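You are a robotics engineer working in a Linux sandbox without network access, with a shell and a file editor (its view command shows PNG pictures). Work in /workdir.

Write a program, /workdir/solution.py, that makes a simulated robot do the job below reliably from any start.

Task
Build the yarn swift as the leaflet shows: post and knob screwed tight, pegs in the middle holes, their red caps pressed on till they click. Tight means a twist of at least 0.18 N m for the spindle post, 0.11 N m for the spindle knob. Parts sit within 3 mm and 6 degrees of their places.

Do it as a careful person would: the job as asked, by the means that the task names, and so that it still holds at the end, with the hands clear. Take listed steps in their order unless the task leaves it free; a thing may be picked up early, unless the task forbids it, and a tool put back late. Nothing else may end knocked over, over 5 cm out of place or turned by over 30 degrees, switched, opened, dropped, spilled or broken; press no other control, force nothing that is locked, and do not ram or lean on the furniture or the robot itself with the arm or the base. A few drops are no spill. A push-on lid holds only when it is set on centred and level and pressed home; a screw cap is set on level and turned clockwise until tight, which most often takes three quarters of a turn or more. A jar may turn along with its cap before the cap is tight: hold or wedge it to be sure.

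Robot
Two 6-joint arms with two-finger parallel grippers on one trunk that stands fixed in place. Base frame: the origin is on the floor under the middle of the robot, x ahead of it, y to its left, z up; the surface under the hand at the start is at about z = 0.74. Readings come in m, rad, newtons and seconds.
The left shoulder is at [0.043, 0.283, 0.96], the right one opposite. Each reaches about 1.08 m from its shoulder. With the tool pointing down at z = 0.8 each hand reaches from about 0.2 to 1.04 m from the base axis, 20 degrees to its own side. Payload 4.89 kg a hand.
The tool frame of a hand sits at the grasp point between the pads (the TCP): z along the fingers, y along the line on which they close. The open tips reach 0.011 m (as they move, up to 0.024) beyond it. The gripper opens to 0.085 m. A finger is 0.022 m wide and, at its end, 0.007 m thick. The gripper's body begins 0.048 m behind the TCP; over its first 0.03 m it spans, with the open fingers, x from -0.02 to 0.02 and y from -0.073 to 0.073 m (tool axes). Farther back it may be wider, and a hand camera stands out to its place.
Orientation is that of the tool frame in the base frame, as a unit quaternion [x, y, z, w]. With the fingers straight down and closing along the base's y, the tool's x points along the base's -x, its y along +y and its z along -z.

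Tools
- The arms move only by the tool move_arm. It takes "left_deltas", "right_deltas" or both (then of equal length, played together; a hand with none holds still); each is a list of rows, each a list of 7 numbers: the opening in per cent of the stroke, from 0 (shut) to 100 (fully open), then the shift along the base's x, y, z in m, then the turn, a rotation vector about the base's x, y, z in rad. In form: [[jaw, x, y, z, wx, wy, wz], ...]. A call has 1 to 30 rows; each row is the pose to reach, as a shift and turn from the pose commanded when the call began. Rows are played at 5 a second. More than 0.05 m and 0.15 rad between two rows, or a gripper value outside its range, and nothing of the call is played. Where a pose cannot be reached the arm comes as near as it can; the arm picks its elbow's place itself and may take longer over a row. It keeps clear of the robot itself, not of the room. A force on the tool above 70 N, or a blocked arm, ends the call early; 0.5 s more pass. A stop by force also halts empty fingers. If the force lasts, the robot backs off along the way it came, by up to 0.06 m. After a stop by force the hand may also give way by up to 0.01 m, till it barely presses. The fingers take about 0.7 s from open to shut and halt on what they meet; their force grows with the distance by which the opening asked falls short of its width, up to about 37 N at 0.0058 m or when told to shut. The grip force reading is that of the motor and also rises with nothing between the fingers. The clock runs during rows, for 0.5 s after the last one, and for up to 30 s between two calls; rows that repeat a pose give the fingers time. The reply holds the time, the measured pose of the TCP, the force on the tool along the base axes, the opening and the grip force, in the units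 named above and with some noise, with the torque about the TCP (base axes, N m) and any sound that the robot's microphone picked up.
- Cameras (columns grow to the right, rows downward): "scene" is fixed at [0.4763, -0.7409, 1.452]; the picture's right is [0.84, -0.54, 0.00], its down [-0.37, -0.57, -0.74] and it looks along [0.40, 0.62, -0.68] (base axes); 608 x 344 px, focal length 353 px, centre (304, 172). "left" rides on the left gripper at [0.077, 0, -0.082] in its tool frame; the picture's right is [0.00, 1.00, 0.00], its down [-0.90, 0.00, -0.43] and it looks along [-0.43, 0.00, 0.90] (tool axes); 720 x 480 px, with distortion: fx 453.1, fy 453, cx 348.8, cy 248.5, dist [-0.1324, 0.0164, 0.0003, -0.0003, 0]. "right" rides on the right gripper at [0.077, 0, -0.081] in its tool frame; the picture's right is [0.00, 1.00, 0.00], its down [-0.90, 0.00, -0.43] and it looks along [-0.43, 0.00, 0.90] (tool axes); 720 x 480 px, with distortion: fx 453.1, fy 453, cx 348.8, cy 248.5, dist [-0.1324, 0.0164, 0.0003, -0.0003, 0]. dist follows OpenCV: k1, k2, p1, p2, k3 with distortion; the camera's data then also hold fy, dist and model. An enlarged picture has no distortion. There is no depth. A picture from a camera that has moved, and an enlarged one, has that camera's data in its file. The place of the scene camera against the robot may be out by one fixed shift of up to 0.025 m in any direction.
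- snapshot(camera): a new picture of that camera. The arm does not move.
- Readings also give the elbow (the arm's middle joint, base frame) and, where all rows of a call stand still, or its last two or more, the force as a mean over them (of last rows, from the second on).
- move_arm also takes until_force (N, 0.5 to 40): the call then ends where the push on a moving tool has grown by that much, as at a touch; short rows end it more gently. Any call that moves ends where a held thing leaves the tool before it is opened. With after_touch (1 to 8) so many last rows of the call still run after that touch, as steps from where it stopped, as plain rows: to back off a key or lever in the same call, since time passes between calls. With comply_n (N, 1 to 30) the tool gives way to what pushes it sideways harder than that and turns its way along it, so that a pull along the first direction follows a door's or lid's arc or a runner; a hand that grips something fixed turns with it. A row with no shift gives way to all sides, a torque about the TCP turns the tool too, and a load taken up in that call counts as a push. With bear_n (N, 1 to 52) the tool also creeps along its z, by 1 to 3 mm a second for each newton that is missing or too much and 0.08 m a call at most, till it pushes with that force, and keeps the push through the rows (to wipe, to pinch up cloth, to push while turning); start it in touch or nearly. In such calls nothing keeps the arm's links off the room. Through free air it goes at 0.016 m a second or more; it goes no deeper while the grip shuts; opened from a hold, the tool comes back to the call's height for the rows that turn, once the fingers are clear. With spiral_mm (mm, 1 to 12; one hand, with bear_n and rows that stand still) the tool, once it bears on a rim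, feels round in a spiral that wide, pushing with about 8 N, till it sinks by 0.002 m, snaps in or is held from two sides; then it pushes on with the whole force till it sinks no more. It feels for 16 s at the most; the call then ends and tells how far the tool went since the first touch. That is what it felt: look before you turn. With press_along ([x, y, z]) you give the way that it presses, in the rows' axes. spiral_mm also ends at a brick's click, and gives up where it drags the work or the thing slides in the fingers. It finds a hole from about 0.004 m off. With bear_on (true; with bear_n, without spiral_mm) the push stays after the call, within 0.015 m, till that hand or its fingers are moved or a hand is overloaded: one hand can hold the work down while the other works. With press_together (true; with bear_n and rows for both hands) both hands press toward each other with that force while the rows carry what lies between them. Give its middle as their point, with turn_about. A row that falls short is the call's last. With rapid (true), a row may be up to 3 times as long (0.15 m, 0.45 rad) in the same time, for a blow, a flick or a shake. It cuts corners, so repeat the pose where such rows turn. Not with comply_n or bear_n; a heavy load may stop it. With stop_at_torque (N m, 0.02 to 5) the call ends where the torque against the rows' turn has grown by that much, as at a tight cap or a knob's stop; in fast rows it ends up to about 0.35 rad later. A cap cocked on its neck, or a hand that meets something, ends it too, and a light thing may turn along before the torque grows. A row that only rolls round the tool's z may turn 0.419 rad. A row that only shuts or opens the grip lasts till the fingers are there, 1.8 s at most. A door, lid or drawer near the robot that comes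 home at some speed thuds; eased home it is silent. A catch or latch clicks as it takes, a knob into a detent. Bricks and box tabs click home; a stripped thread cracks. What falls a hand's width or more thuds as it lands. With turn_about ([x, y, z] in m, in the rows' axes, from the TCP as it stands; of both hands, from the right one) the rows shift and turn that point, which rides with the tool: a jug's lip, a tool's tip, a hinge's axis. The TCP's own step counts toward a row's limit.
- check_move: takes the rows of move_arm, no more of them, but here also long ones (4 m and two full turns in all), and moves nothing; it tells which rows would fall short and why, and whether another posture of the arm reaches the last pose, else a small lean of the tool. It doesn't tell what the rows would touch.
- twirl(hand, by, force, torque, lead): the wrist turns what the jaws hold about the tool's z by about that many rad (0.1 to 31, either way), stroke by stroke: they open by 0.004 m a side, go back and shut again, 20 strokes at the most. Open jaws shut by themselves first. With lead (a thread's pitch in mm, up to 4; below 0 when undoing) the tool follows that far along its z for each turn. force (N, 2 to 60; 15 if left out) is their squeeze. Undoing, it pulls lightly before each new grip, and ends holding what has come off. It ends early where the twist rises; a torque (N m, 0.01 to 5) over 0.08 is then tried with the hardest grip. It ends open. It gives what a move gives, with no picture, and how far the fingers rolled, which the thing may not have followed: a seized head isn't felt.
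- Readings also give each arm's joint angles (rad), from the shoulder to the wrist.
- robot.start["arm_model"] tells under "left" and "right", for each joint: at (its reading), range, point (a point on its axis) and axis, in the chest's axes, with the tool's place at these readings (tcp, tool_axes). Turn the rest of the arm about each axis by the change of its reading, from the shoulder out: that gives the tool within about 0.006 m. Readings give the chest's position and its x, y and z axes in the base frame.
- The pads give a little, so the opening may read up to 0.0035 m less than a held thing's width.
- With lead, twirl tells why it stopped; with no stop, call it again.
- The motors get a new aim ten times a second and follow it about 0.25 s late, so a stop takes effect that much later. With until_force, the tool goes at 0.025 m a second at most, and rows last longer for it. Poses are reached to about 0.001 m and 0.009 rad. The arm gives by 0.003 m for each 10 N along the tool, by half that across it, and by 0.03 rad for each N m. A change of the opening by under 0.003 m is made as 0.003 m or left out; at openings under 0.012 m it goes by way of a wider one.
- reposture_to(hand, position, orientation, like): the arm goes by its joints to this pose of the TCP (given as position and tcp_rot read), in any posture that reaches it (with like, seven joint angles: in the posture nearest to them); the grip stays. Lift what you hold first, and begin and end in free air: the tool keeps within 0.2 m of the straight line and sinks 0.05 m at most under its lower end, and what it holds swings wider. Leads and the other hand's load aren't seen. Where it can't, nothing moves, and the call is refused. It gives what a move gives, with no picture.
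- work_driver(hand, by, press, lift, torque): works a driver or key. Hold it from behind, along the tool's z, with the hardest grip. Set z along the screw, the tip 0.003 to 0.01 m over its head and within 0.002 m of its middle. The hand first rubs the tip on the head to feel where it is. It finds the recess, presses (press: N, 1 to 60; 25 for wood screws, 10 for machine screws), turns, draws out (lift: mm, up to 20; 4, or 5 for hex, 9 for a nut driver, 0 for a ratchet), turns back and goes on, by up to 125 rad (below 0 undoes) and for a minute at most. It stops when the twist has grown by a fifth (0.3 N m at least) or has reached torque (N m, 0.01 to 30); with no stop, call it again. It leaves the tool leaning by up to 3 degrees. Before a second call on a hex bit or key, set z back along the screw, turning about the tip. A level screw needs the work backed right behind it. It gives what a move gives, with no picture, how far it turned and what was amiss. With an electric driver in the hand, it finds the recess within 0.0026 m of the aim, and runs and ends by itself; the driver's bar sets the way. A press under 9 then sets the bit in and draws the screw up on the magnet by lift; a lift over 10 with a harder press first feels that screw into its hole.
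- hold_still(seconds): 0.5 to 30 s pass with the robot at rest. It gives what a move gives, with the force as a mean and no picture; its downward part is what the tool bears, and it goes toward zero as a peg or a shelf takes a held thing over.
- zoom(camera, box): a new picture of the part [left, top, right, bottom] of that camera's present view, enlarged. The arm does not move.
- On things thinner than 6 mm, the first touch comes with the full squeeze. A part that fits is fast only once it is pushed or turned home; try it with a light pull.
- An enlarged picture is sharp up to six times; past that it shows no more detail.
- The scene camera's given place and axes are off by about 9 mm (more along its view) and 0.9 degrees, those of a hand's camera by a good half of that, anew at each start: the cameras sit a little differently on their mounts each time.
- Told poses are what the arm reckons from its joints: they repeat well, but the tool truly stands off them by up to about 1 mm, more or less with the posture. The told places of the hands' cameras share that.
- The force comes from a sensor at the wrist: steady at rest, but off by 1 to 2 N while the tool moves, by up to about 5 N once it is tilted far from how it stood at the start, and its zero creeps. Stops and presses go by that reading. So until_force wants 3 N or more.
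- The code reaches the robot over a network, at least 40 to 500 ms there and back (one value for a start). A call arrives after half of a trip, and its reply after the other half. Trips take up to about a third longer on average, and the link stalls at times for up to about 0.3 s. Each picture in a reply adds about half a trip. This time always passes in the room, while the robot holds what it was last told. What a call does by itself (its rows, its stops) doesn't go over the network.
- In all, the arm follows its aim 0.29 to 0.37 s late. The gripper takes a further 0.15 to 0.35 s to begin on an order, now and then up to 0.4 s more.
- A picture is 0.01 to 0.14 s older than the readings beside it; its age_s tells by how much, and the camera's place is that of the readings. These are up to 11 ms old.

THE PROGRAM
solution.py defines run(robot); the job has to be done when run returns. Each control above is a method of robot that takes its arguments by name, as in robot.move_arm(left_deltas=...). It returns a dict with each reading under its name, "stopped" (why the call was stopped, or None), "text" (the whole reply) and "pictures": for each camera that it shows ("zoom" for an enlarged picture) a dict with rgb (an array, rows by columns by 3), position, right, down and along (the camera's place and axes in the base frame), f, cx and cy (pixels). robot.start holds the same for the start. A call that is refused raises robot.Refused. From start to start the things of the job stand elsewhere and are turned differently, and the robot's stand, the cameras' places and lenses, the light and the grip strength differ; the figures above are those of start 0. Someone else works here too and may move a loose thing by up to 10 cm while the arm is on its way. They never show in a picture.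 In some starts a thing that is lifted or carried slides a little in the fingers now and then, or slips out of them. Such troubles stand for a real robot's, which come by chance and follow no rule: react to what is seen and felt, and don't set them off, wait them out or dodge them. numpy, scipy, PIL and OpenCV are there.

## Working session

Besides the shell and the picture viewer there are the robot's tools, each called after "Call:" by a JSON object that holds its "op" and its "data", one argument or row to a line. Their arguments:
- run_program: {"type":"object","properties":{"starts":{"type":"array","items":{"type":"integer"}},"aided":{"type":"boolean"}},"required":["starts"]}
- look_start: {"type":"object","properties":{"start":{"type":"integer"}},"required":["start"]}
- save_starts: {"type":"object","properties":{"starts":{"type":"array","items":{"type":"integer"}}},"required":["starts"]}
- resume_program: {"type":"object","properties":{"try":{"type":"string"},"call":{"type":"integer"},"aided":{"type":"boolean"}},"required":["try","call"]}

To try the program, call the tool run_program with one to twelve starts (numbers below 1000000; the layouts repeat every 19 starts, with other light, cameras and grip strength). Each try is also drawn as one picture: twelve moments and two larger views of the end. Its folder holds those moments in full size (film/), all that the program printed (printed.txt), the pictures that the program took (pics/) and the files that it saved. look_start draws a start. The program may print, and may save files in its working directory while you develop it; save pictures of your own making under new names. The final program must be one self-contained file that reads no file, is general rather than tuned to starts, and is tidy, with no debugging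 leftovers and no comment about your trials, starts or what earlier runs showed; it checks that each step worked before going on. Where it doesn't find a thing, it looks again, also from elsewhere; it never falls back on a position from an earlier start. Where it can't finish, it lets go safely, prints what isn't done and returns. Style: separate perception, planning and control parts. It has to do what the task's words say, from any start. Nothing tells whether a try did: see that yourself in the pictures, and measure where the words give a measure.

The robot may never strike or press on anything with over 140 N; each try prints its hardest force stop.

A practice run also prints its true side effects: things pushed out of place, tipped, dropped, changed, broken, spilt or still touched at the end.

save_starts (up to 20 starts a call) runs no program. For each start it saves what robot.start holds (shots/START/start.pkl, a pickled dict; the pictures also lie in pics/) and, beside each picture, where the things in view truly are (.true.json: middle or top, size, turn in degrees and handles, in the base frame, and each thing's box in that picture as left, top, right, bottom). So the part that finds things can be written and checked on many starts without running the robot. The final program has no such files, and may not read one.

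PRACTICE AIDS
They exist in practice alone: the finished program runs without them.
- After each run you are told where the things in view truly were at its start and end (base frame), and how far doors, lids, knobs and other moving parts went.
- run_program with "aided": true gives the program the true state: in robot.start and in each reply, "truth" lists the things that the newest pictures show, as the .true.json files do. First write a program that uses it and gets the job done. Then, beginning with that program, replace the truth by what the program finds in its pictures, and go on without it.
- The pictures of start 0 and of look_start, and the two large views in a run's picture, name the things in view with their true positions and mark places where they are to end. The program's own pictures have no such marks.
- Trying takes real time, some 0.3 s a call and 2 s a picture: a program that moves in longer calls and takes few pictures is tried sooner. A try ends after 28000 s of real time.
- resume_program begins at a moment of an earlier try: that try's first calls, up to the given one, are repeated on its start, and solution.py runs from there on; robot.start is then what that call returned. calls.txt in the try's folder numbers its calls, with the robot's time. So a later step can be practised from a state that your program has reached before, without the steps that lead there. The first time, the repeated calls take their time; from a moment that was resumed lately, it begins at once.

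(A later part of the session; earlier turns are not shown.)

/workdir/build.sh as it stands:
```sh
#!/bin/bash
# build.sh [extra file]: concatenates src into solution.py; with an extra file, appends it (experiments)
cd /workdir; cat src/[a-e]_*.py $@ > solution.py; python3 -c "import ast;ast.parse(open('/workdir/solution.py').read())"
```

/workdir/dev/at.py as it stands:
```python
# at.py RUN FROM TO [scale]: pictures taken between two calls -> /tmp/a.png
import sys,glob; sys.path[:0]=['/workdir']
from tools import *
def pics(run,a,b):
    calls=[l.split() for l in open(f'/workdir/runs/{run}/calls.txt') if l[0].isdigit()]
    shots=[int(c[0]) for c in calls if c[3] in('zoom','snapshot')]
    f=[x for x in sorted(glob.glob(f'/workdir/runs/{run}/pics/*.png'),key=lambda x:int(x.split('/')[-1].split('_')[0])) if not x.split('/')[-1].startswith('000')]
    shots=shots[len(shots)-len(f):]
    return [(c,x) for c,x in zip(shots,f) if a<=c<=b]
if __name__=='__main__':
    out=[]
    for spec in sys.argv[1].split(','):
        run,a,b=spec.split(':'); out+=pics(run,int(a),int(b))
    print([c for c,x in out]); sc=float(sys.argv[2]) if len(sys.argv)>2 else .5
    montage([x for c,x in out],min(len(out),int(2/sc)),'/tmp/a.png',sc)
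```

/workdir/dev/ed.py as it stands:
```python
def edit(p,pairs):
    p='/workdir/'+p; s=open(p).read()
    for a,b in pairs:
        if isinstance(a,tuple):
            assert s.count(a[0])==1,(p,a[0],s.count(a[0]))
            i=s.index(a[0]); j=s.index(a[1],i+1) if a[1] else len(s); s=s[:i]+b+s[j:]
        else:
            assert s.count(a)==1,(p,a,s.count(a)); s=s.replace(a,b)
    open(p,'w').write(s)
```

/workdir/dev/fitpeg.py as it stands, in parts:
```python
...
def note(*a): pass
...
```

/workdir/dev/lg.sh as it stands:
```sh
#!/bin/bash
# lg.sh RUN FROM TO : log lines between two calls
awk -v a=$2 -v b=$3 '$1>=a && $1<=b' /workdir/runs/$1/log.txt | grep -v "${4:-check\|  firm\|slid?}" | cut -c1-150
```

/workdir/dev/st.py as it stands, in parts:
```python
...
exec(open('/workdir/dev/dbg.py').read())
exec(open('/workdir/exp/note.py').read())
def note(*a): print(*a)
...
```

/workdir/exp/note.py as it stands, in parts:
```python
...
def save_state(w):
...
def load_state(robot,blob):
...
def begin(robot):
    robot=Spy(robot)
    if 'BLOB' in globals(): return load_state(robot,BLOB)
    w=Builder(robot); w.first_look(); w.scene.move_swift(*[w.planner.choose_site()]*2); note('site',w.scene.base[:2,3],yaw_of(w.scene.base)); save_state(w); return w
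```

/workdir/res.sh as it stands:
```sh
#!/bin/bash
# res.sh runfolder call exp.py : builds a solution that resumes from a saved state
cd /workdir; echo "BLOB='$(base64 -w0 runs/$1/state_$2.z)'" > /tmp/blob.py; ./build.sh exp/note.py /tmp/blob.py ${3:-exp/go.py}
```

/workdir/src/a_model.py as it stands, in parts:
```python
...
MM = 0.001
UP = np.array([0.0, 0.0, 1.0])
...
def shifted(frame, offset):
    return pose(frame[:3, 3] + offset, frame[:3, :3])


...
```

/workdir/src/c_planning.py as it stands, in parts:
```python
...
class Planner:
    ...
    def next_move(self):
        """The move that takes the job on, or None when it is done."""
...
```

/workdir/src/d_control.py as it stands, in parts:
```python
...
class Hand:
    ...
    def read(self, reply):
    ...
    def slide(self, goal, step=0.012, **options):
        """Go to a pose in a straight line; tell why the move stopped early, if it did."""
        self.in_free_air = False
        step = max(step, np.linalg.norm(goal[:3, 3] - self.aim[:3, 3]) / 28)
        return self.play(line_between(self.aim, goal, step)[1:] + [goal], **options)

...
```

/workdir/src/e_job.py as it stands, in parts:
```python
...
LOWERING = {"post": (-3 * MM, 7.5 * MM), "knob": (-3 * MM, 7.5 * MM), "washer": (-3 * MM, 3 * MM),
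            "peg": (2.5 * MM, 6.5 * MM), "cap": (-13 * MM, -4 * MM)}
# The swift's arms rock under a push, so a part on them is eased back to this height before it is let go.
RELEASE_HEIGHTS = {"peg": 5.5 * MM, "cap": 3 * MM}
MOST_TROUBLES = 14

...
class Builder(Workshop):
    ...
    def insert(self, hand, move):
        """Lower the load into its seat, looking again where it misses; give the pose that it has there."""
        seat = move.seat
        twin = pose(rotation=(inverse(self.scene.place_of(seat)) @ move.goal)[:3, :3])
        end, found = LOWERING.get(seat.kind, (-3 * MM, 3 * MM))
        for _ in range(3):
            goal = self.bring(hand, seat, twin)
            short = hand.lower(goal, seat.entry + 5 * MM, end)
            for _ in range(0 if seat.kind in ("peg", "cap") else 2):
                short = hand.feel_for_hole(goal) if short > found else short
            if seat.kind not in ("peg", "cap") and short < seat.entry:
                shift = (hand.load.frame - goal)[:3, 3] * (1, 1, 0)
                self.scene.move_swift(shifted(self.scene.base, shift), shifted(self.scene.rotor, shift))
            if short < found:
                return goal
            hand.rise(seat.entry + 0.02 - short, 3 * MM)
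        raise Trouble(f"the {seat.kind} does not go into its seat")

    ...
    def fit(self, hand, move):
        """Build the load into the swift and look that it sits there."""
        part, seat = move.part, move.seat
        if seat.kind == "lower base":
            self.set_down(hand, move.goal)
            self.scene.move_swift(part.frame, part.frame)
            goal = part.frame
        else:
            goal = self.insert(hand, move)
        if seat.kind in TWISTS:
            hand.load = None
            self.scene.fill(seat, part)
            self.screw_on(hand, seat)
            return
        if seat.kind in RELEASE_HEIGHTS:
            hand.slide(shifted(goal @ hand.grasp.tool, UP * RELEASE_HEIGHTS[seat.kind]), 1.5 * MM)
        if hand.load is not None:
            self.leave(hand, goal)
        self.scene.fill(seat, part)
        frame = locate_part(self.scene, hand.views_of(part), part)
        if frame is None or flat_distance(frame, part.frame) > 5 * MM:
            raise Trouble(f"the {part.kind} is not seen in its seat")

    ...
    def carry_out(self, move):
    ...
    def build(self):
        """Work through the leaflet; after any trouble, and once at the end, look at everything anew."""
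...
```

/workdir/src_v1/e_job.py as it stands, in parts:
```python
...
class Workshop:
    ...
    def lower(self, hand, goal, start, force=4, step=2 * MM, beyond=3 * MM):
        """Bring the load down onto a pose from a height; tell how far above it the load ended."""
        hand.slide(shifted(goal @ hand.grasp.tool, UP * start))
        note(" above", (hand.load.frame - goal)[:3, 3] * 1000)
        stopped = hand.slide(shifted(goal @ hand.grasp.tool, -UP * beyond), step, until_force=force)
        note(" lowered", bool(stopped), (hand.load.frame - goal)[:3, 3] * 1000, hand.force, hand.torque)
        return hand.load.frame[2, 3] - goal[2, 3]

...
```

```bash
cd /workdir
cat > /tmp/e2.py <<'EOF'
exec(open('dev/ed.py').read())
edit('src/e_job.py',[
(('            "peg": (2.5 * MM','MOST_TROUBLES'),'''            "peg": (0.7 * MM, 4 * MM), "cap": (1.5 * MM, 4 * MM)}
'''),
('''        if seat.kind in RELEASE_HEIGHTS:
            hand.slide(shifted(goal @ hand.grasp.tool, UP * RELEASE_HEIGHTS[seat.kind]), 1.5 * MM)
''',''),
('''            short = hand.lower(goal, seat.entry + 5 * MM, end)
''','''            note(" idle", idle := hand.robot.hold_still(seconds=1)[hand.side + "_mean force"])
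            short = hand.lower(goal, seat.entry + 5 * MM, end)
            note(" REST", seat.kind, short * 1000, np.subtract(hand.robot.hold_still(seconds=1)[hand.side + "_mean force"], idle))
'''),
])
EOF
python3 /tmp/e2.py; cat > exp/pc.py <<'EOF'
def run(robot):
    try:
        w=begin(robot)
        while m:=w.planner.next_move():
            w.carry_out(m); save_state(w)
        print('BUILT')
    except Trouble as e: note('TROUBLE',e); print(e); save_state(w)
    except Exception: note('CRASH',traceback.format_exc()); print(traceback.format_exc()[-600:])
EOF
for r in 037_start1 037_start2 037_start3 037_start4 030_start1 030_start2 030_start3 030_start4; do echo $r $(grep -B1 "PICK peg" runs/$r/log.txt | grep STATE | head -1 | cut -d' ' -f1); done; ./res.sh 037_start3 391 exp/pc.py
```

```text
037_start1 492
037_start2 430
037_start3 390
037_start4 417
030_start1 402
030_start2 421
030_start3 412
030_start4 445base64: runs/037_start3/state_391.z: No such file or directory
```

```bash
cd /workdir && cat > resm.sh <<'EOF'
#!/bin/bash
# resm.sh exp.py RUN:STATECALL[:RESUMECALL] ... : one solution that resumes from any of several saved states (chosen by the robot's time)
cd /workdir; e=$1; shift; echo "BLOBS={" > /tmp/blob.py
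for s in "$@"; do IFS=: read r c at <<< "$s"; t=$(awk -v c=${at:-$c} '$1==c{print $2}' runs/$r/calls.txt); echo "$t:'$(base64 -w0 runs/$r/state_$c.z)'," >> /tmp/blob.py; done
echo "}" >> /tmp/blob.py; ./build.sh exp/note.py /tmp/blob.py $e
EOF
chmod +x resm.sh; python3 - <<'EOF'
exec(open('dev/ed.py').read())
edit('exp/note.py',[("    if 'BLOB' in globals()","    if 'BLOBS' in globals(): return load_state(robot,BLOBS[min(BLOBS,key=lambda t:abs(t-robot.start['time_s']))])\n    if 'BLOB' in globals()")])
EOF
./resm.sh exp/pc.py 037_start1:492 037_start2:430 037_start3:390 037_start4:417; cut -c1-20 /tmp/blob.py
```

```text
BLOBS={
1112.1:'eJzt2Xt4lNWd
973.9:'eJzt2Xt01NWdA
837.5:'eJzt2Xt4VOWdA
905.9:'eJzt2Xt0VNW5A
}
```

Call:
{"op": "resume_program", "data": {
  "try": "037_start3",
  "call": 390,
  "aided": true
}}

```text
start 3: the program ran to its end; ended at 1304 s after 254 calls; force stops 0; side effects: none; picture: runs/044_start3/film.png
truly, at the start (base frame, m): 
truly, at the end (base frame, m): studded foot bar middle [0.721, -0.04, 0.756], turned -124.0 degrees; cross foot bar middle [0.721, -0.04, 0.751], turned 146.0 degrees; swift arm middle [0.721, -0.04, 0.824], turned -125.0 degrees; swift arm middle [0.721, -0.04, 0.824], turned -34.0 degrees; brass washer middle [0.721, -0.04, 0.834], turned -111.0 degrees; yarn peg middle [0.801, 0.074, 0.866], turned -66.0 degrees; yarn peg middle [0.606, 0.039, 0.866], turned -63.0 degrees; yarn peg middle [0.641, -0.155, 0.866], turned -80.0 degrees; yarn peg middle [0.837, -0.119, 0.866], turned -79.0 degrees; spindle post middle [0.721, -0.04, 0.804], turned 20.0 degrees; spindle knob middle [0.721, -0.04, 0.849], turned 90.0 degrees; peg cap middle [0.606, 0.039, 0.918], turned 42.0 degrees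; peg cap middle [0.836, -0.119, 0.918], turned -60.0 degrees; peg cap middle [0.641, -0.155, 0.918], turned 46.0 degrees; peg cap middle [0.801, 0.074, 0.918], turned 27.0 degrees
BUILT
```

Call:
{"op": "resume_program", "data": {
  "try": "037_start2",
  "call": 430,
  "aided": true
}}

```text
start 2: the program ran to its end; ended at 1386 s after 210 calls; force stops 0; side effects: none; picture: runs/045_start2/film.png
truly, at the start (base frame, m): 
truly, at the end (base frame, m): studded foot bar middle [0.735, -0.082, 0.756], turned -117.0 degrees; cross foot bar middle [0.735, -0.081, 0.751], turned 154.0 degrees; swift arm middle [0.735, -0.082, 0.824], turned 62.0 degrees; swift arm middle [0.735, -0.082, 0.824], turned -28.0 degrees; brass washer middle [0.735, -0.082, 0.834], turned -110.0 degrees; yarn peg middle [0.8, 0.041, 0.866], turned -87.0 degrees; yarn peg middle [0.859, -0.147, 0.866], turned -73.0 degrees; yarn peg middle [0.611, -0.018, 0.867], turned -43.0 degrees; yarn peg middle [0.67, -0.206, 0.866], turned -88.0 degrees; spindle knob middle [0.735, -0.082, 0.849], turned 17.0 degrees; peg cap middle [0.8, 0.041, 0.918], turned 83.0 degrees; peg cap middle [0.612, -0.018, 0.919], turned 161.0 degrees; peg cap middle [0.946, -0.126, 0.75], turned -166.0 degrees; leaflet middle [1.17, -0.094, 0.873], turned -82.0 degrees
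the cap is not where it was
```

Call:
{"op": "resume_program", "data": {
  "try": "037_start1",
  "call": 492,
  "aided": true
}}

```text
start 1: the program ran to its end; ended at 1600 s after 251 calls; force stops 0; side effects: none; picture: runs/046_start1/film.png
truly, at the start (base frame, m): 
truly, at the end (base frame, m): studded foot bar middle [0.726, -0.121, 0.756], turned -120.0 degrees; cross foot bar middle [0.726, -0.121, 0.751], turned 151.0 degrees; swift arm middle [0.726, -0.121, 0.824], turned -119.0 degrees; swift arm middle [0.726, -0.121, 0.824], turned -29.0 degrees; brass washer middle [0.726, -0.121, 0.834], turned -121.0 degrees; yarn peg middle [0.604, -0.053, 0.867], turned -60.0 degrees; yarn peg middle [0.848, -0.19, 0.865], turned -89.0 degrees; yarn peg middle [0.794, 0.001, 0.866], turned -62.0 degrees; yarn peg middle [0.658, -0.243, 0.866], turned -89.0 degrees; spindle post middle [0.726, -0.121, 0.804], turned 51.0 degrees; spindle knob middle [0.726, -0.121, 0.849], turned -5.0 degrees; peg cap middle [0.658, -0.243, 0.918], turned -106.0 degrees; peg cap middle [0.605, -0.054, 0.919], turned -90.0 degrees; peg cap middle [0.849, -0.19, 0.917], turned -137.0 degrees; peg cap middle [0.795, 0.001, 0.918], turned -130.0 degrees; leaflet middle [1.169, -0.014, 0.873], turned -80.0 degrees
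BUILT
```

```bash
cd /workdir; for r in runs/04[4-6]_*; do echo == $r; grep -E "REST|HEARD|TROUBLE|CRASH|SLID|dragged| press " $r/log.txt | awk '/ press /{p=$0; next} /snap/{print p} {print}' | cut -c1-100; done
```

```text
== runs/044_start3
411  REST peg 0.819 [-0.23 -0.15 -0.18]
434  REST peg 0.218 [-0.3  -0.23  0.11]
458  REST peg 0.673 [0.03 0.23 0.42]
483  REST peg 0.647 [-0.52 -0.21 -0.03]
496    SLID
503  REST cap 1.844 [ 0.03 -0.15  0.42]
518  press 940.5 12.9
519   HEARD snap
538  REST cap 1.616 [-0.2   0.05  0.88]
553  press 940.1 10.7
554   HEARD snap
576  REST cap 1.133 [ 0.06 -0.15  0.09]
591  press 939.8 9.1
592   HEARD snap
627  REST cap 1.976 [-0.09 -0.1   0.52]
641  press 941.9 11.2
642   HEARD snap
== runs/045_start2
451  REST peg 0.898 [-0.26  0.    0.23]
475  REST peg 0.664 [-0.02 -0.13  0.07]
499  REST peg 1.264 [-0.31 -0.27  0.24]
523  REST peg 0.428 [-0.33 -0.27 -0.06]
544  REST cap 1.469 [-0.06  0.04  0.07]
557  press 941.0 11.1
558   HEARD snap
577  REST cap 1.678 [-0.13 -0.11  0.35]
592  press 942.1 12.6
593   HEARD snap
615  REST cap 1.148 [-0.11  0.05  0.65]
632  press 940.5 11.8
633   HEARD snap
640 TROUBLE the cap is not where it was
== runs/046_start1
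513  REST peg 0.983 [-0.67  0.29  0.53]
537  REST peg 0.24 [-0.18 -0.05  0.36]
560  REST peg 0.342 [0.04 0.33 0.04]
584  REST peg 0.844 [-0.1  -0.13  0.67]
605  REST cap 1.42 [-0.49  1.57 -0.59]
619  press 940.2 12.9
620   HEARD snap
639  REST cap 1.384 [-0.18 -0.47  0.21]
653  press 941.5 11.1
654   HEARD snap
673  REST cap 0.631 [-0.52  0.23  0.78]
689  press 940.5 13.5
690   HEARD snap
727  REST cap 1.356 [ 0.66 -0.04  0.37]
740  press 939.8 9.9
741   HEARD snap
```

```bash
cd /workdir && ls -ld --time-style=+%H:%M runs/03[5-9]* runs/04* | awk '{print $6,$7}' | tr '\n' ' '; echo; dev/lg.sh 045_start2 634 645; python3 dev/at.py 045_start2:636:641 0.8
```

```text
06:27 runs/035_start1 06:49 runs/036_start2 07:55 runs/037_start1 07:48 runs/037_start2 07:54 runs/037_start3 07:44 runs/037_start4 08:17 runs/038_start2 08:20 runs/039_start2 08:43 runs/040_start2 08:48 runs/041_start2 08:57 runs/042_start2 09:29 runs/043_start3 10:05 runs/044_start3 10:16 runs/045_start2 10:53 runs/046_start1 
635 STATE 1372
635 PICK cap seat right 0.3 1.789 [ 0.95 -0.13  0.74] [ 0.15  1.3   0.48  0.12  0.09 -0.63]
640 inspect cap [-6. -6.  0.] 0.0 0
640 TROUBLE the cap is not where it was
640 STATE 1385
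[640]
```

View /tmp/a.png

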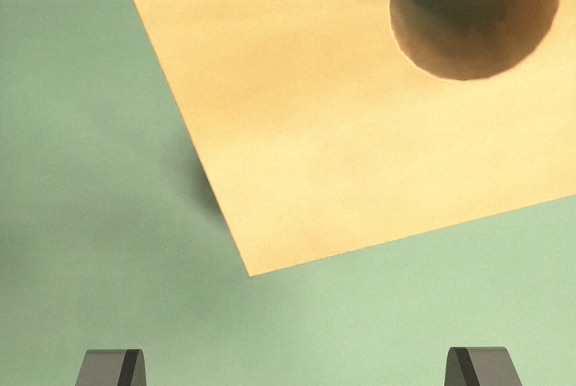

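```bash
cd /workdir && nproc; uptime; free -m | head -2; for r in 030_start1 037_start4 044_start3 046_start1; do echo == $r; ls -l --time-style=+%H:%M:%S runs/$r/state_*.z runs/$r/solution.py runs/$r/film.png | awk '{print $6,$7}' | sed 's/runs.[^/]*.//; s/state_//; s/\.z//' | sort | tr '\n' ';'; echo; done; grep -c "zoom\|snapshot" runs/037_start4/calls.txt
```

```text
2
 10:54:08 up 10:15,  0 users,  load average: 0.00, 0.04, 0.01
               total        used        free      shared  buff/cache   available
Mem:            3984         361        3607          13         247        3622
== 030_start1
00:00:00 film.png;04:42:56 solution.py;04:44:58 52;04:45:54 71;04:46:30 90;04:47:14 113;04:47:56 128;04:51:47 209;04:52:37 227;04:53:11 244;04:53:46 259;04:54:39 283;04:55:34 307;04:56:33 326;05:03:14 402;05:04:08 422;05:04:47 440;05:05:23 457;05:06:01 475;05:07:49 502;05:08:44 518;05:09:03 523;05:09:49 545;05:11:33 568;05:14:24 609;05:16:48 649;05:19:13 689;05:21:40 729;05:24:11 769;05:26:43 809;
== 037_start4
00:00:00 film.png;07:07:15 solution.py;07:09:07 52;07:09:59 71;07:10:29 86;07:11:07 106;07:11:52 130;07:12:31 148;07:16:04 231;07:16:46 249;07:17:22 268;07:18:08 291;07:20:04 317;07:22:43 337;07:29:02 417;07:29:59 440;07:30:45 462;07:31:30 484;07:32:16 507;07:33:50 526;07:35:05 541;07:36:32 561;07:37:40 575;07:38:59 593;07:40:11 607;07:41:23 627;07:42:36 643;07:43:20 664;
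== 044_start3
00:00:00 film.png;09:34:35 solution.py;09:54:07 415;09:54:48 438;09:55:30 462;09:56:12 487;09:57:14 506;09:58:20 521;09:59:17 541;10:00:24 556;10:01:20 579;10:02:20 594;10:03:06 610;10:03:49 630;10:04:42 644;
== 046_start1
00:00:00 film.png;10:16:24 solution.py;10:41:15 517;10:42:10 541;10:43:00 564;10:43:51 588;10:45:08 608;10:46:07 622;10:47:05 642;10:48:02 656;10:49:00 676;10:50:13 692;10:51:03 709;10:51:59 730;10:52:53 743;
186
```

```bash
cd /workdir
for s in 1 2 3 4; do echo == $s; awk '/PICK knob seat/{exit} {print}' runs/037_start$s/log.txt | grep -B5 "TROUBLE" | grep -v "check" | cut -c1-130; done; grep -h "SLID\|SPIRAL" -B2 runs/037_start*/log.txt | cut -c1-120 | head -50
```

```text
== 1
255  lowered [ 0.18 -0.74 -0.08] [-1.3  0.6  0.7] [-0.07 -0.21  0.  ]
258 inspect spacer [-0.37  0.58  0.  ] 0.901 91
258 STATE 575
258 PICK cap by right 0.0 0.509 [ 0.86 -0.24  0.74] [0.06 1.01 1.04 0.   0.   0.06]
262 inspect cap [4.5 0.  0. ] 0.0 80
262 TROUBLE the cap is not where it was
--
310 in hand lower arm [ 0.85  1.25 -0.    0.01  3.7  -2.98] 0.509 169
310    slid? [-1.46  0.78  3.81  0.01 61.96  4.63] 0.946 184
310    SLID
311 swift False [-1.12  0.29  0.  ] 0.014 0.779 262
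312 seat lower arm [-3. -3.  0.] 0.0 0
312 TROUBLE the seat of the lower arm is not where it was
== 2
250  closed 32.0 [ 0.2  0.4 -0.5]
253 in hand lower arm [-0.08 -0.89 -0.    0.    1.44  1.08] 0.952 189
259 in hand lower arm [ -1.72   0.12   0.     0.    -1.71 -23.  ] 0.304 194
259    slid? [  -6.67   -0.41   21.07   -1.41 -198.84   -9.89] 0.47 230
259    SLID
259 TROUBLE the lower arm does not sit right between the fingers
== 3
== 4
104 in hand upper base [ 0.94  0.62  0.    0.01 -4.56  3.06] 0.53 132
104    slid? [ -1.32  -0.04   4.4   -0.08 -68.52  -3.41] 0.947 131
104    SLID
--
123 in hand post [ 1.3  -0.36  0.    0.01  3.17  8.32] 0.779 461
123    slid? [-0.36 -0.48  1.78  0.16  4.18 10.45] 0.979 390
123    SLID
--
140 in hand post [ 0.01 -0.67  0.   -0.   -3.26 -0.01] 0.85 206
140    slid? [-0.79 -0.61  1.69 -0.    4.56  0.03] 0.938 210
140    SLID
--
145 seat post [-0.25  0.61  0.  ] 0.963 27
148  lowered [ 0.09 -0.07  8.11] [ 0.  -0.5  0.5] [0.08 0.01 0.01]
149  SPIRAL [1.07 0.17 1.71] [ 1.8 -0.2  5.8] [0.05 0.02 0.04]
--
310 in hand lower arm [ 0.85  1.25 -0.    0.01  3.7  -2.98] 0.509 169
310    slid? [-1.46  0.78  3.81  0.01 61.96  4.63] 0.946 184
310    SLID
--
378 seat upper arm [0.19 0.68 0.  ] 0.759 83
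381  lowered [ 0.74  0.44 13.27] [ 0.8 -0.1 -0.3] [-0.01  0.12  0.02]
382  SPIRAL [-0.88 -1.35 -0.09] [0.5 0.5 0.7] [-0.08  0.15  0.02]
--
399 seat washer [-0.65  0.85  0.  ] 0.9 50
402  lowered [ 0.55 -0.1   3.38] [ 0.3 -0.6  0.1] [0.11 0.02 0.  ]
403  SPIRAL [-1.85 -2.46 -0.23] [ 3.  -1.6  5.6] [ 0.09 -0.09 -0.04]
--
126 in hand post [-0.    0.04  0.   -0.01  3.9   8.25] 0.625 104
126    slid? [ -2.1   -1.18   3.05  -0.14 -16.63   8.26] 0.982 114
126    SLID
--
259 in hand lower arm [ -1.72   0.12   0.     0.    -1.71 -23.  ] 0.304 194
259    slid? [  -6.67   -0.41   21.07   -1.41 -198.84   -9.89] 0.47 230
259    SLID
--
301 in hand lower arm [ 0.8   0.13 -0.   -0.    3.21  4.17] 0.543 162
301    slid? [ 1.6   0.48  2.64  0.1  35.91  0.12] 0.96 177
301    SLID
--
303 seat lower arm [0.82 0.56 0.  ] 0.618 34
306  lowered [ 0.21  0.43 21.94] [0.4 1.2 0. ] [-0.17  0.07  0.02]
307  SPIRAL [-0.3  -0.59 -0.25] [ 0.   0.4 -0.1] [-0.04  0.02  0.02]
--
328 seat upper arm [0.14 0.76 0.  ] 0.753 81
331  lowered [ 0.39 -0.02 13.07] [0.  0.2 0.6] [-0.05  0.03  0.02]
332  SPIRAL [-2.06 -0.01 -0.45] [-0.1  0.3  1.3] [-0.05  0.    0.02]
--
81 in hand lower base [-0.08  0.7  -0.   -0.   -0.98  0.35] 0.722 263
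81    slid? [-0.84  0.52  1.43  0.1   5.12  5.51] 0.872 266
```

```bash
cd /workdir && wc -l src/*.py && cat src/a_model.py
```

```text
   347 src/a_model.py
   635 src/b_perception.py
   680 src/c_planning.py
   249 src/d_control.py
   364 src/e_job.py
  2275 total
"""Build a yarn swift with two arms.

The file has five parts: the model of the parts and of the gripper, perception, planning,
control, and the job itself.  Lengths are in metres, angles in radians, forces in newtons.
A pose is a 4 x 4 matrix; a part's origin is the middle of its underside, with z up.
"""
import functools
import itertools
from dataclasses import dataclass, field, replace

import cv2
import numpy as np
from scipy.optimize import least_squares
from scipy.spatial.transform import Rotation

# ======================================================================================
# Model
# ======================================================================================

MM = 0.001
UP = np.array([0.0, 0.0, 1.0])
TABLE_Z = 0.74


class Trouble(Exception):
    """A step did not go as planned."""


def turn(axis, angle):
    return Rotation.from_rotvec(np.asarray(axis, float) * angle).as_matrix()


def pose(position=(0, 0, 0), rotation=np.eye(3)):
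    matrix = np.eye(4)
    matrix[:3, :3], matrix[:3, 3] = rotation, position
    return matrix


def upright(x, y, z=TABLE_Z, yaw=0.0):
    return pose((x, y, z), turn(UP, yaw))


def shifted(frame, offset):
    return pose(frame[:3, 3] + offset, frame[:3, :3])


def inverse(frame):
    return pose(-frame[:3, 3] @ frame[:3, :3], frame[:3, :3].T)


def change_between(start, end):
    """The shift and the rotation vector that take one pose to another."""
    return np.concatenate([end[:3, 3] - start[:3, 3], Rotation.from_matrix(end[:3, :3] @ start[:3, :3].T).as_rotvec()])


def changed(frame, change):
    return pose(frame[:3, 3] + change[:3], Rotation.from_rotvec(change[3:]).as_matrix() @ frame[:3, :3])


def to_world(frame, points):
    return np.asarray(points) @ frame[:3, :3].T + frame[:3, 3]


def to_local(frame, points):
    return (np.asarray(points) - frame[:3, 3]) @ frame[:3, :3]


def yaw_of(frame):
    return np.arctan2(frame[1, 0], frame[0, 0])


def heading(angle):
    return np.array([np.cos(angle), np.sin(angle), 0.0])


def wrap(angle, period=2 * np.pi):
    return (angle + period / 2) % period - period / 2


def flat_distance(a, b):
    return float(np.linalg.norm(a[:2, 3] - b[:2, 3]))


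@dataclass
class Solid:
    """A box, or a cylinder about its own z, given by its middle and its half sizes."""
    frame: np.ndarray
    half: np.ndarray
    round: bool = False

    def placed(self, frame):
        return Solid(frame @ self.frame, self.half, self.round)

    def distance(self, points):
        local = np.abs(to_local(self.frame, points))
        if self.round:
            local = np.stack([np.hypot(local[..., 0], local[..., 1]), local[..., 2]], -1)
        out = local - (self.half[1:] if self.round else self.half)
        return np.linalg.norm(np.maximum(out, 0), axis=-1) + np.minimum(out.max(-1), 0)

    def hides(self, eye, points, margin):
        """Tell for each point whether the solid, grown by margin, lies between it and the eye."""
        start = to_local(self.frame, eye)
        ray = to_local(self.frame, points) - start + 1e-12
        half = self.half + margin
        a, b = (-half - start) / ray, (half - start) / ray
        near, far = np.minimum(a, b), np.maximum(a, b)
        if self.round:
            square = (ray[..., :2] ** 2).sum(-1)
            middle = -(ray[..., :2] @ start[:2]) / square
            spread = np.sqrt(np.maximum(middle ** 2 - (start[:2] @ start[:2] - half[0] ** 2) / square, 0))
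            near[..., :2], far[..., :2] = (middle - spread)[..., None], (middle + spread)[..., None]
        return np.maximum(near.max(-1), 0) < np.minimum(far.min(-1), 1)

    def spheres(self):
        """Spheres that fill the solid and points on its edges, as rows of x, y, z and radius."""
        radius = self.half.min()
        counts = np.ceil(2 * (self.half - radius) / max(radius, 8 * MM)).astype(int) + 1
        centres = np.array(list(itertools.product(*map(np.linspace, radius - self.half, self.half - radius, counts))))
        if self.round:
            centres = centres[np.hypot(*centres[:, :2].T) <= self.half[0] - radius + MM]
            edges = np.array([heading(angle) * self.half[0] + UP * end * self.half[2]
                              for angle in np.arange(10) * np.pi / 5 for end in (-1, 1)])
        else:
            counts = np.ceil(2 * self.half / 0.014).astype(int) + 1
            edges = np.array(list(itertools.product(*map(np.linspace, -self.half, self.half, counts))))
            edges = edges[np.isclose(abs(edges), self.half).sum(1) >= 2]
        radii = np.concatenate([np.full(len(centres), radius), np.zeros(len(edges))])
        return np.column_stack([to_world(self.frame, np.vstack([centres, edges])), radii])


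def box(low, high):
    low, high = np.array(low, float), np.array(high, float)
    return Solid(pose((low + high) / 2), np.abs(high - low) / 2)


def cylinder(radius, bottom, top):
    return Solid(pose((0, 0, (bottom + top) / 2)), np.array([radius, radius, (top - bottom) / 2]), True)


@dataclass
class Shape:
    """What a part fills, and the edges by which it shows in a picture."""
    solids: list
    lines: list = field(default_factory=list)       # straight edges: pairs of points
    rims: list = field(default_factory=list)        # level circles: x, z, radius
    profiles: list = field(default_factory=list)    # turned surfaces: radius and z, from below


def prism_lines(outline, width):
    corners = [[np.array([x, side * width / 2, z]) for x, z in outline] for side in (-1, 1)]
    lines = [(ring[i - 1], ring[i]) for ring in corners for i in range(len(ring))]
    return lines + list(zip(*corners))


def block_shape(length, width, height):
    outline = [(-length / 2, 0), (length / 2, 0), (length / 2, height), (-length / 2, height)]
    return Shape([box((-length / 2, -width / 2, 0), (length / 2, width / 2, height))], prism_lines(outline, width))


def bar_shape(size, notch_up, rims):
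    length, width, height, notch = size
    end, gap, side = length / 2, notch / 2, width / 2
    back, face = (0, height) if notch_up else (height, 0)
    outline = [(-end, back), (end, back), (end, face), (gap, face), (gap, height / 2),
               (-gap, height / 2), (-gap, face), (-end, face)]
    solids = [box((-end, -side, 0), (-gap, side, height)), box((gap, -side, 0), (end, side, height)),
              box((-end, -side, back), (end, side, height / 2))]
    return Shape(solids, prism_lines(outline, width), rims)


def turned_shape(profiles, cylinders, rims=()):
    """All arguments are in millimetres."""
    return Shape([cylinder(*np.multiply(c, MM)) for c in cylinders],
                 rims=[(0, z * MM, radius * MM) for radius, z in rims],
                 profiles=[np.array(profile) * MM for profile in profiles])


def joined(turned, other):
    return Shape(turned.solids + other.solids, other.lines, other.rims, turned.profiles)


BASE_SIZE = BASE_LENGTH, BASE_WIDTH, BASE_HEIGHT, BASE_NOTCH = 0.260, 0.040, 0.022, 0.0412
ARM_SIZE = ARM_LENGTH, ARM_WIDTH, ARM_HEIGHT, ARM_NOTCH = 0.400, 0.032, 0.018, 0.0328
BARS = {"lower base": BASE_SIZE, "upper base": BASE_SIZE, "lower arm": ARM_SIZE, "upper arm": ARM_SIZE}
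PEG_HOLES = (0.10, 0.14, 0.18)
RACK_SIZE, RACK_PITCH = (0.180, 0.034, 0.020), 0.050
HOLDER_SEAT, CAP_HEIGHT = 0.015, 0.0215
TWISTS = {"post": 0.18, "knob": 0.11}       # in N m: what counts as tight

ARM_HOLES = [(side * x, ARM_HEIGHT, 5 * MM) for side in (-1, 1) for x in PEG_HOLES]
STUD = turned_shape([[(3, 11), (3, 31), (2, 32)]], [(3, 11, 32)])
SHAPES = {
    "lower base": joined(STUD, bar_shape(BASE_SIZE, True, [])),
    "upper base": bar_shape(BASE_SIZE, False, [(0, BASE_HEIGHT, 3.5 * MM)]),
    "lower arm": bar_shape(ARM_SIZE, True, ARM_HOLES + [(0, ARM_HEIGHT / 2, 4.4 * MM)]),
    "upper arm": bar_shape(ARM_SIZE, False, ARM_HOLES + [(0, ARM_HEIGHT, 4.4 * MM)]),
    "post": turned_shape([[(14, 0), (14, 39.3), (13.3, 40)], [(4, 40), (4, 75.5)], [(3, 75.5), (3, 84.2), (2.2, 85)]],
                         [(14, 0, 40), (4, 40, 75.5), (3, 75.5, 85)]),
    "washer": turned_shape([[(13.5, 0), (14, 0.5), (14, 2.5), (13.5, 3)]], [(14, 0, 3)], [(5.0, 3)]),
    "spacer": turned_shape([[(17.5, 0), (18, 0.5), (18, 9.5), (17.5, 10)]], [(18, 0, 10)], [(4.4, 10)]),
    "knob": turned_shape([[(9, 0), (9, 8)], [(14.3, 8), (15, 10), (15, 20.3), (13, 24)]], [(9, 0, 8), (15, 8, 24)]),
    "peg": turned_shape([[(3.3, -15.8), (4.7, -14.4), (4.7, 0)], [(7.5, 0.2), (7.5, 74.8)],
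                         [(3.5, 75), (3.5, 81.9), (2.4, 83)]], [(4.7, -16, 0), (7.5, 0, 75), (3.5, 75, 83)]),
    "cap": turned_shape([[(8.9, 0), (11.4, 4), (11.9, 8), (11.8, 12), (10.3, 16), (6.7, 19), (3.3, 20.8), (0.1, 21.5)]],
                        [(12, 0, 21.5)]),
    "rack": block_shape(*RACK_SIZE),
    "holder": block_shape(0.10, 0.034, 0.006),
}


@dataclass(eq=False)
class Part:
    """One thing on the table; its state is 'loose', 'held', 'built', 'fixed' or 'lost'."""
    kind: str
    frame: np.ndarray = None
    state: str = "lost"
    origin: np.ndarray = None       # where a hand last took it from

    def solids(self):
        return [solid.placed(self.frame) for solid in SHAPES[self.kind].solids]

    def settle(self, frame, state="loose"):
        self.frame, self.state = frame, "lost" if frame is None else state


@dataclass(eq=False)
class Seat:
    """Where a part belongs in the swift."""
    kind: str
    place: np.ndarray       # in the frame of the base, or of the arms for what turns with them
    entry: float            # how far above that place the part first meets the swift
    turns: bool = False
    part: Part = None
    fast: bool = False      # its part is in and, where that is asked, screwed tight or clicked home


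HOLE_PLACES = [PEG_HOLES[1] * heading(i * np.pi / 2) for i in range(4)]


def leaflet_steps():
    """The steps of the leaflet in their order; a step is a list of seats for one kind of part."""
    def on_axis(kind, z, entry, yaw=0.0, turns=False):
        return [Seat(kind, upright(0, 0, z * MM, yaw), entry * MM, turns)]

    def on_arms(kind, z, entry):
        return [Seat(kind, pose(hole + UP * z * MM), entry * MM, True) for hole in HOLE_PLACES]

    return [on_axis("lower base", 0, 0), on_axis("upper base", 0, 22, np.pi / 2), on_axis("post", 22, 10),
            on_axis("washer", 62, 45), on_axis("spacer", 65, 42),
            on_axis("lower arm", 75, 32, 0, True), on_axis("upper arm", 75, 23, np.pi / 2, True),
            on_axis("washer", 93, 14), on_axis("knob", 97.5, 9.5), on_arms("peg", 93, 16), on_arms("cap", 168, 8)]


def rack_seats(rack):
    return [rack @ pose(((i - 1.5) * RACK_PITCH, 0, RACK_SIZE[2])) for i in range(4)]


def lying(kind, x, y, yaw):
    """The pose of a turned part on its side, with the middle of its body at x, y."""
    body = max(SHAPES[kind].solids, key=lambda solid: solid.half[0])
    rotation = turn(UP, yaw) @ turn((0, 1, 0), np.pi / 2)
    return pose(np.array([x, y, TABLE_Z + body.half[0]]) - rotation @ body.frame[:3, 3], rotation)


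class Scene:
    """What is known of the table and of the swift so far."""

    def __init__(self):
        self.steps = leaflet_steps()
        self.seats = [seat for step in self.steps for seat in step]
        self.parts = [Part(kind) for kind in [seat.kind for seat in self.seats] + ["rack", "holder"]]
        self.leaflet, self.table_edge = None, 0.5
        self.base = self.rotor = None       # the frames of the swift's foot and of its arms

    def all_of(self, kind):
        return [part for part in self.parts if part.kind == kind]

    def one(self, kind):
        return self.all_of(kind)[0]

    def in_state(self, state):
        return [part for part in self.parts if part.state == state]

    def solids(self, without=()):
        solids = [] if self.leaflet is None else [self.leaflet]
        for part in self.parts:
            if part.state not in ("lost", "held") and part not in without:
                solids += part.solids()
        return solids

    def occupied(self, frame):
        """Tell whether some part rests at the place of this pose."""
        return any(flat_distance(part.frame, frame) < 0.01 for part in self.in_state("loose") + self.in_state("built"))

    def open_seats(self):
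        """The unfinished seats of the first step that is not done."""
        steps = ([seat for seat in step if not seat.fast] for step in self.steps)
        return next((seats for seats in steps if seats), [])

    def built(self, turns):
        return [seat for seat in self.seats if seat.part is not None and seat.turns == turns]

    def place_of(self, seat):
        return (self.rotor if seat.turns else self.base) @ seat.place

    def move_swift(self, base, rotor):
        self.base, self.rotor = base, rotor
        for seat in self.built(False) + self.built(True):
            seat.part.frame = self.place_of(seat)

    def fill(self, seat, part):
        seat.part, seat.fast = part, seat.kind not in ("post", "knob", "cap")
        part.settle(self.place_of(seat), "built")

    def vacate(self, seat):
        seat.part.state, seat.part, seat.fast = "lost", None, False


JAW_STROKE = 0.085
FINGER_HALF_WIDTH = 0.011


def finger_reach(opening):
    """How far the finger tips stand out beyond the tool point."""
    return float(np.interp(opening, [0, 0.015, 0.029, 0.047, 0.066, 0.085],
                           [0.0242, 0.0243, 0.0237, 0.0215, 0.0175, 0.011]))


def finger_solids(opening):
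    """The fingers and their linkage in the tool frame."""
    tip, inner = finger_reach(opening), opening / 2
    knuckle = np.interp(opening, [0.0, 0.047, 0.085], [0.064, 0.068, 0.075])
    solids = []
    for side in (-1, 1):
        solids += [box((-0.011, side * inner, tip - 0.038), (0.011, side * (inner + 0.008), tip)),
                   box((-0.011, side * inner, tip - 0.038), (0.011, side * (inner + 0.015), tip - 0.006)),
                   box((-0.018, side * inner, tip - 0.070), (0.018, side * (inner + 0.032), tip - 0.040)),
                   box((-0.015, side * 0.02, -0.092), (0.015, side * knuckle, -0.052))]
    return solids


HAND_BODY = [box((-0.018, -0.035, -0.10), (0.018, 0.035, -0.048)),      # palm
             cylinder(0.039, -0.18, -0.098),
             box((0.063, -0.016, -0.116), (0.099, 0.016, -0.082)),      # camera
             box((0.035, -0.008, -0.126), (0.070, 0.008, -0.104)),      # its bracket
             box((-0.057, -0.019, -0.121), (-0.030, 0.019, -0.082))]    # plug housing
```

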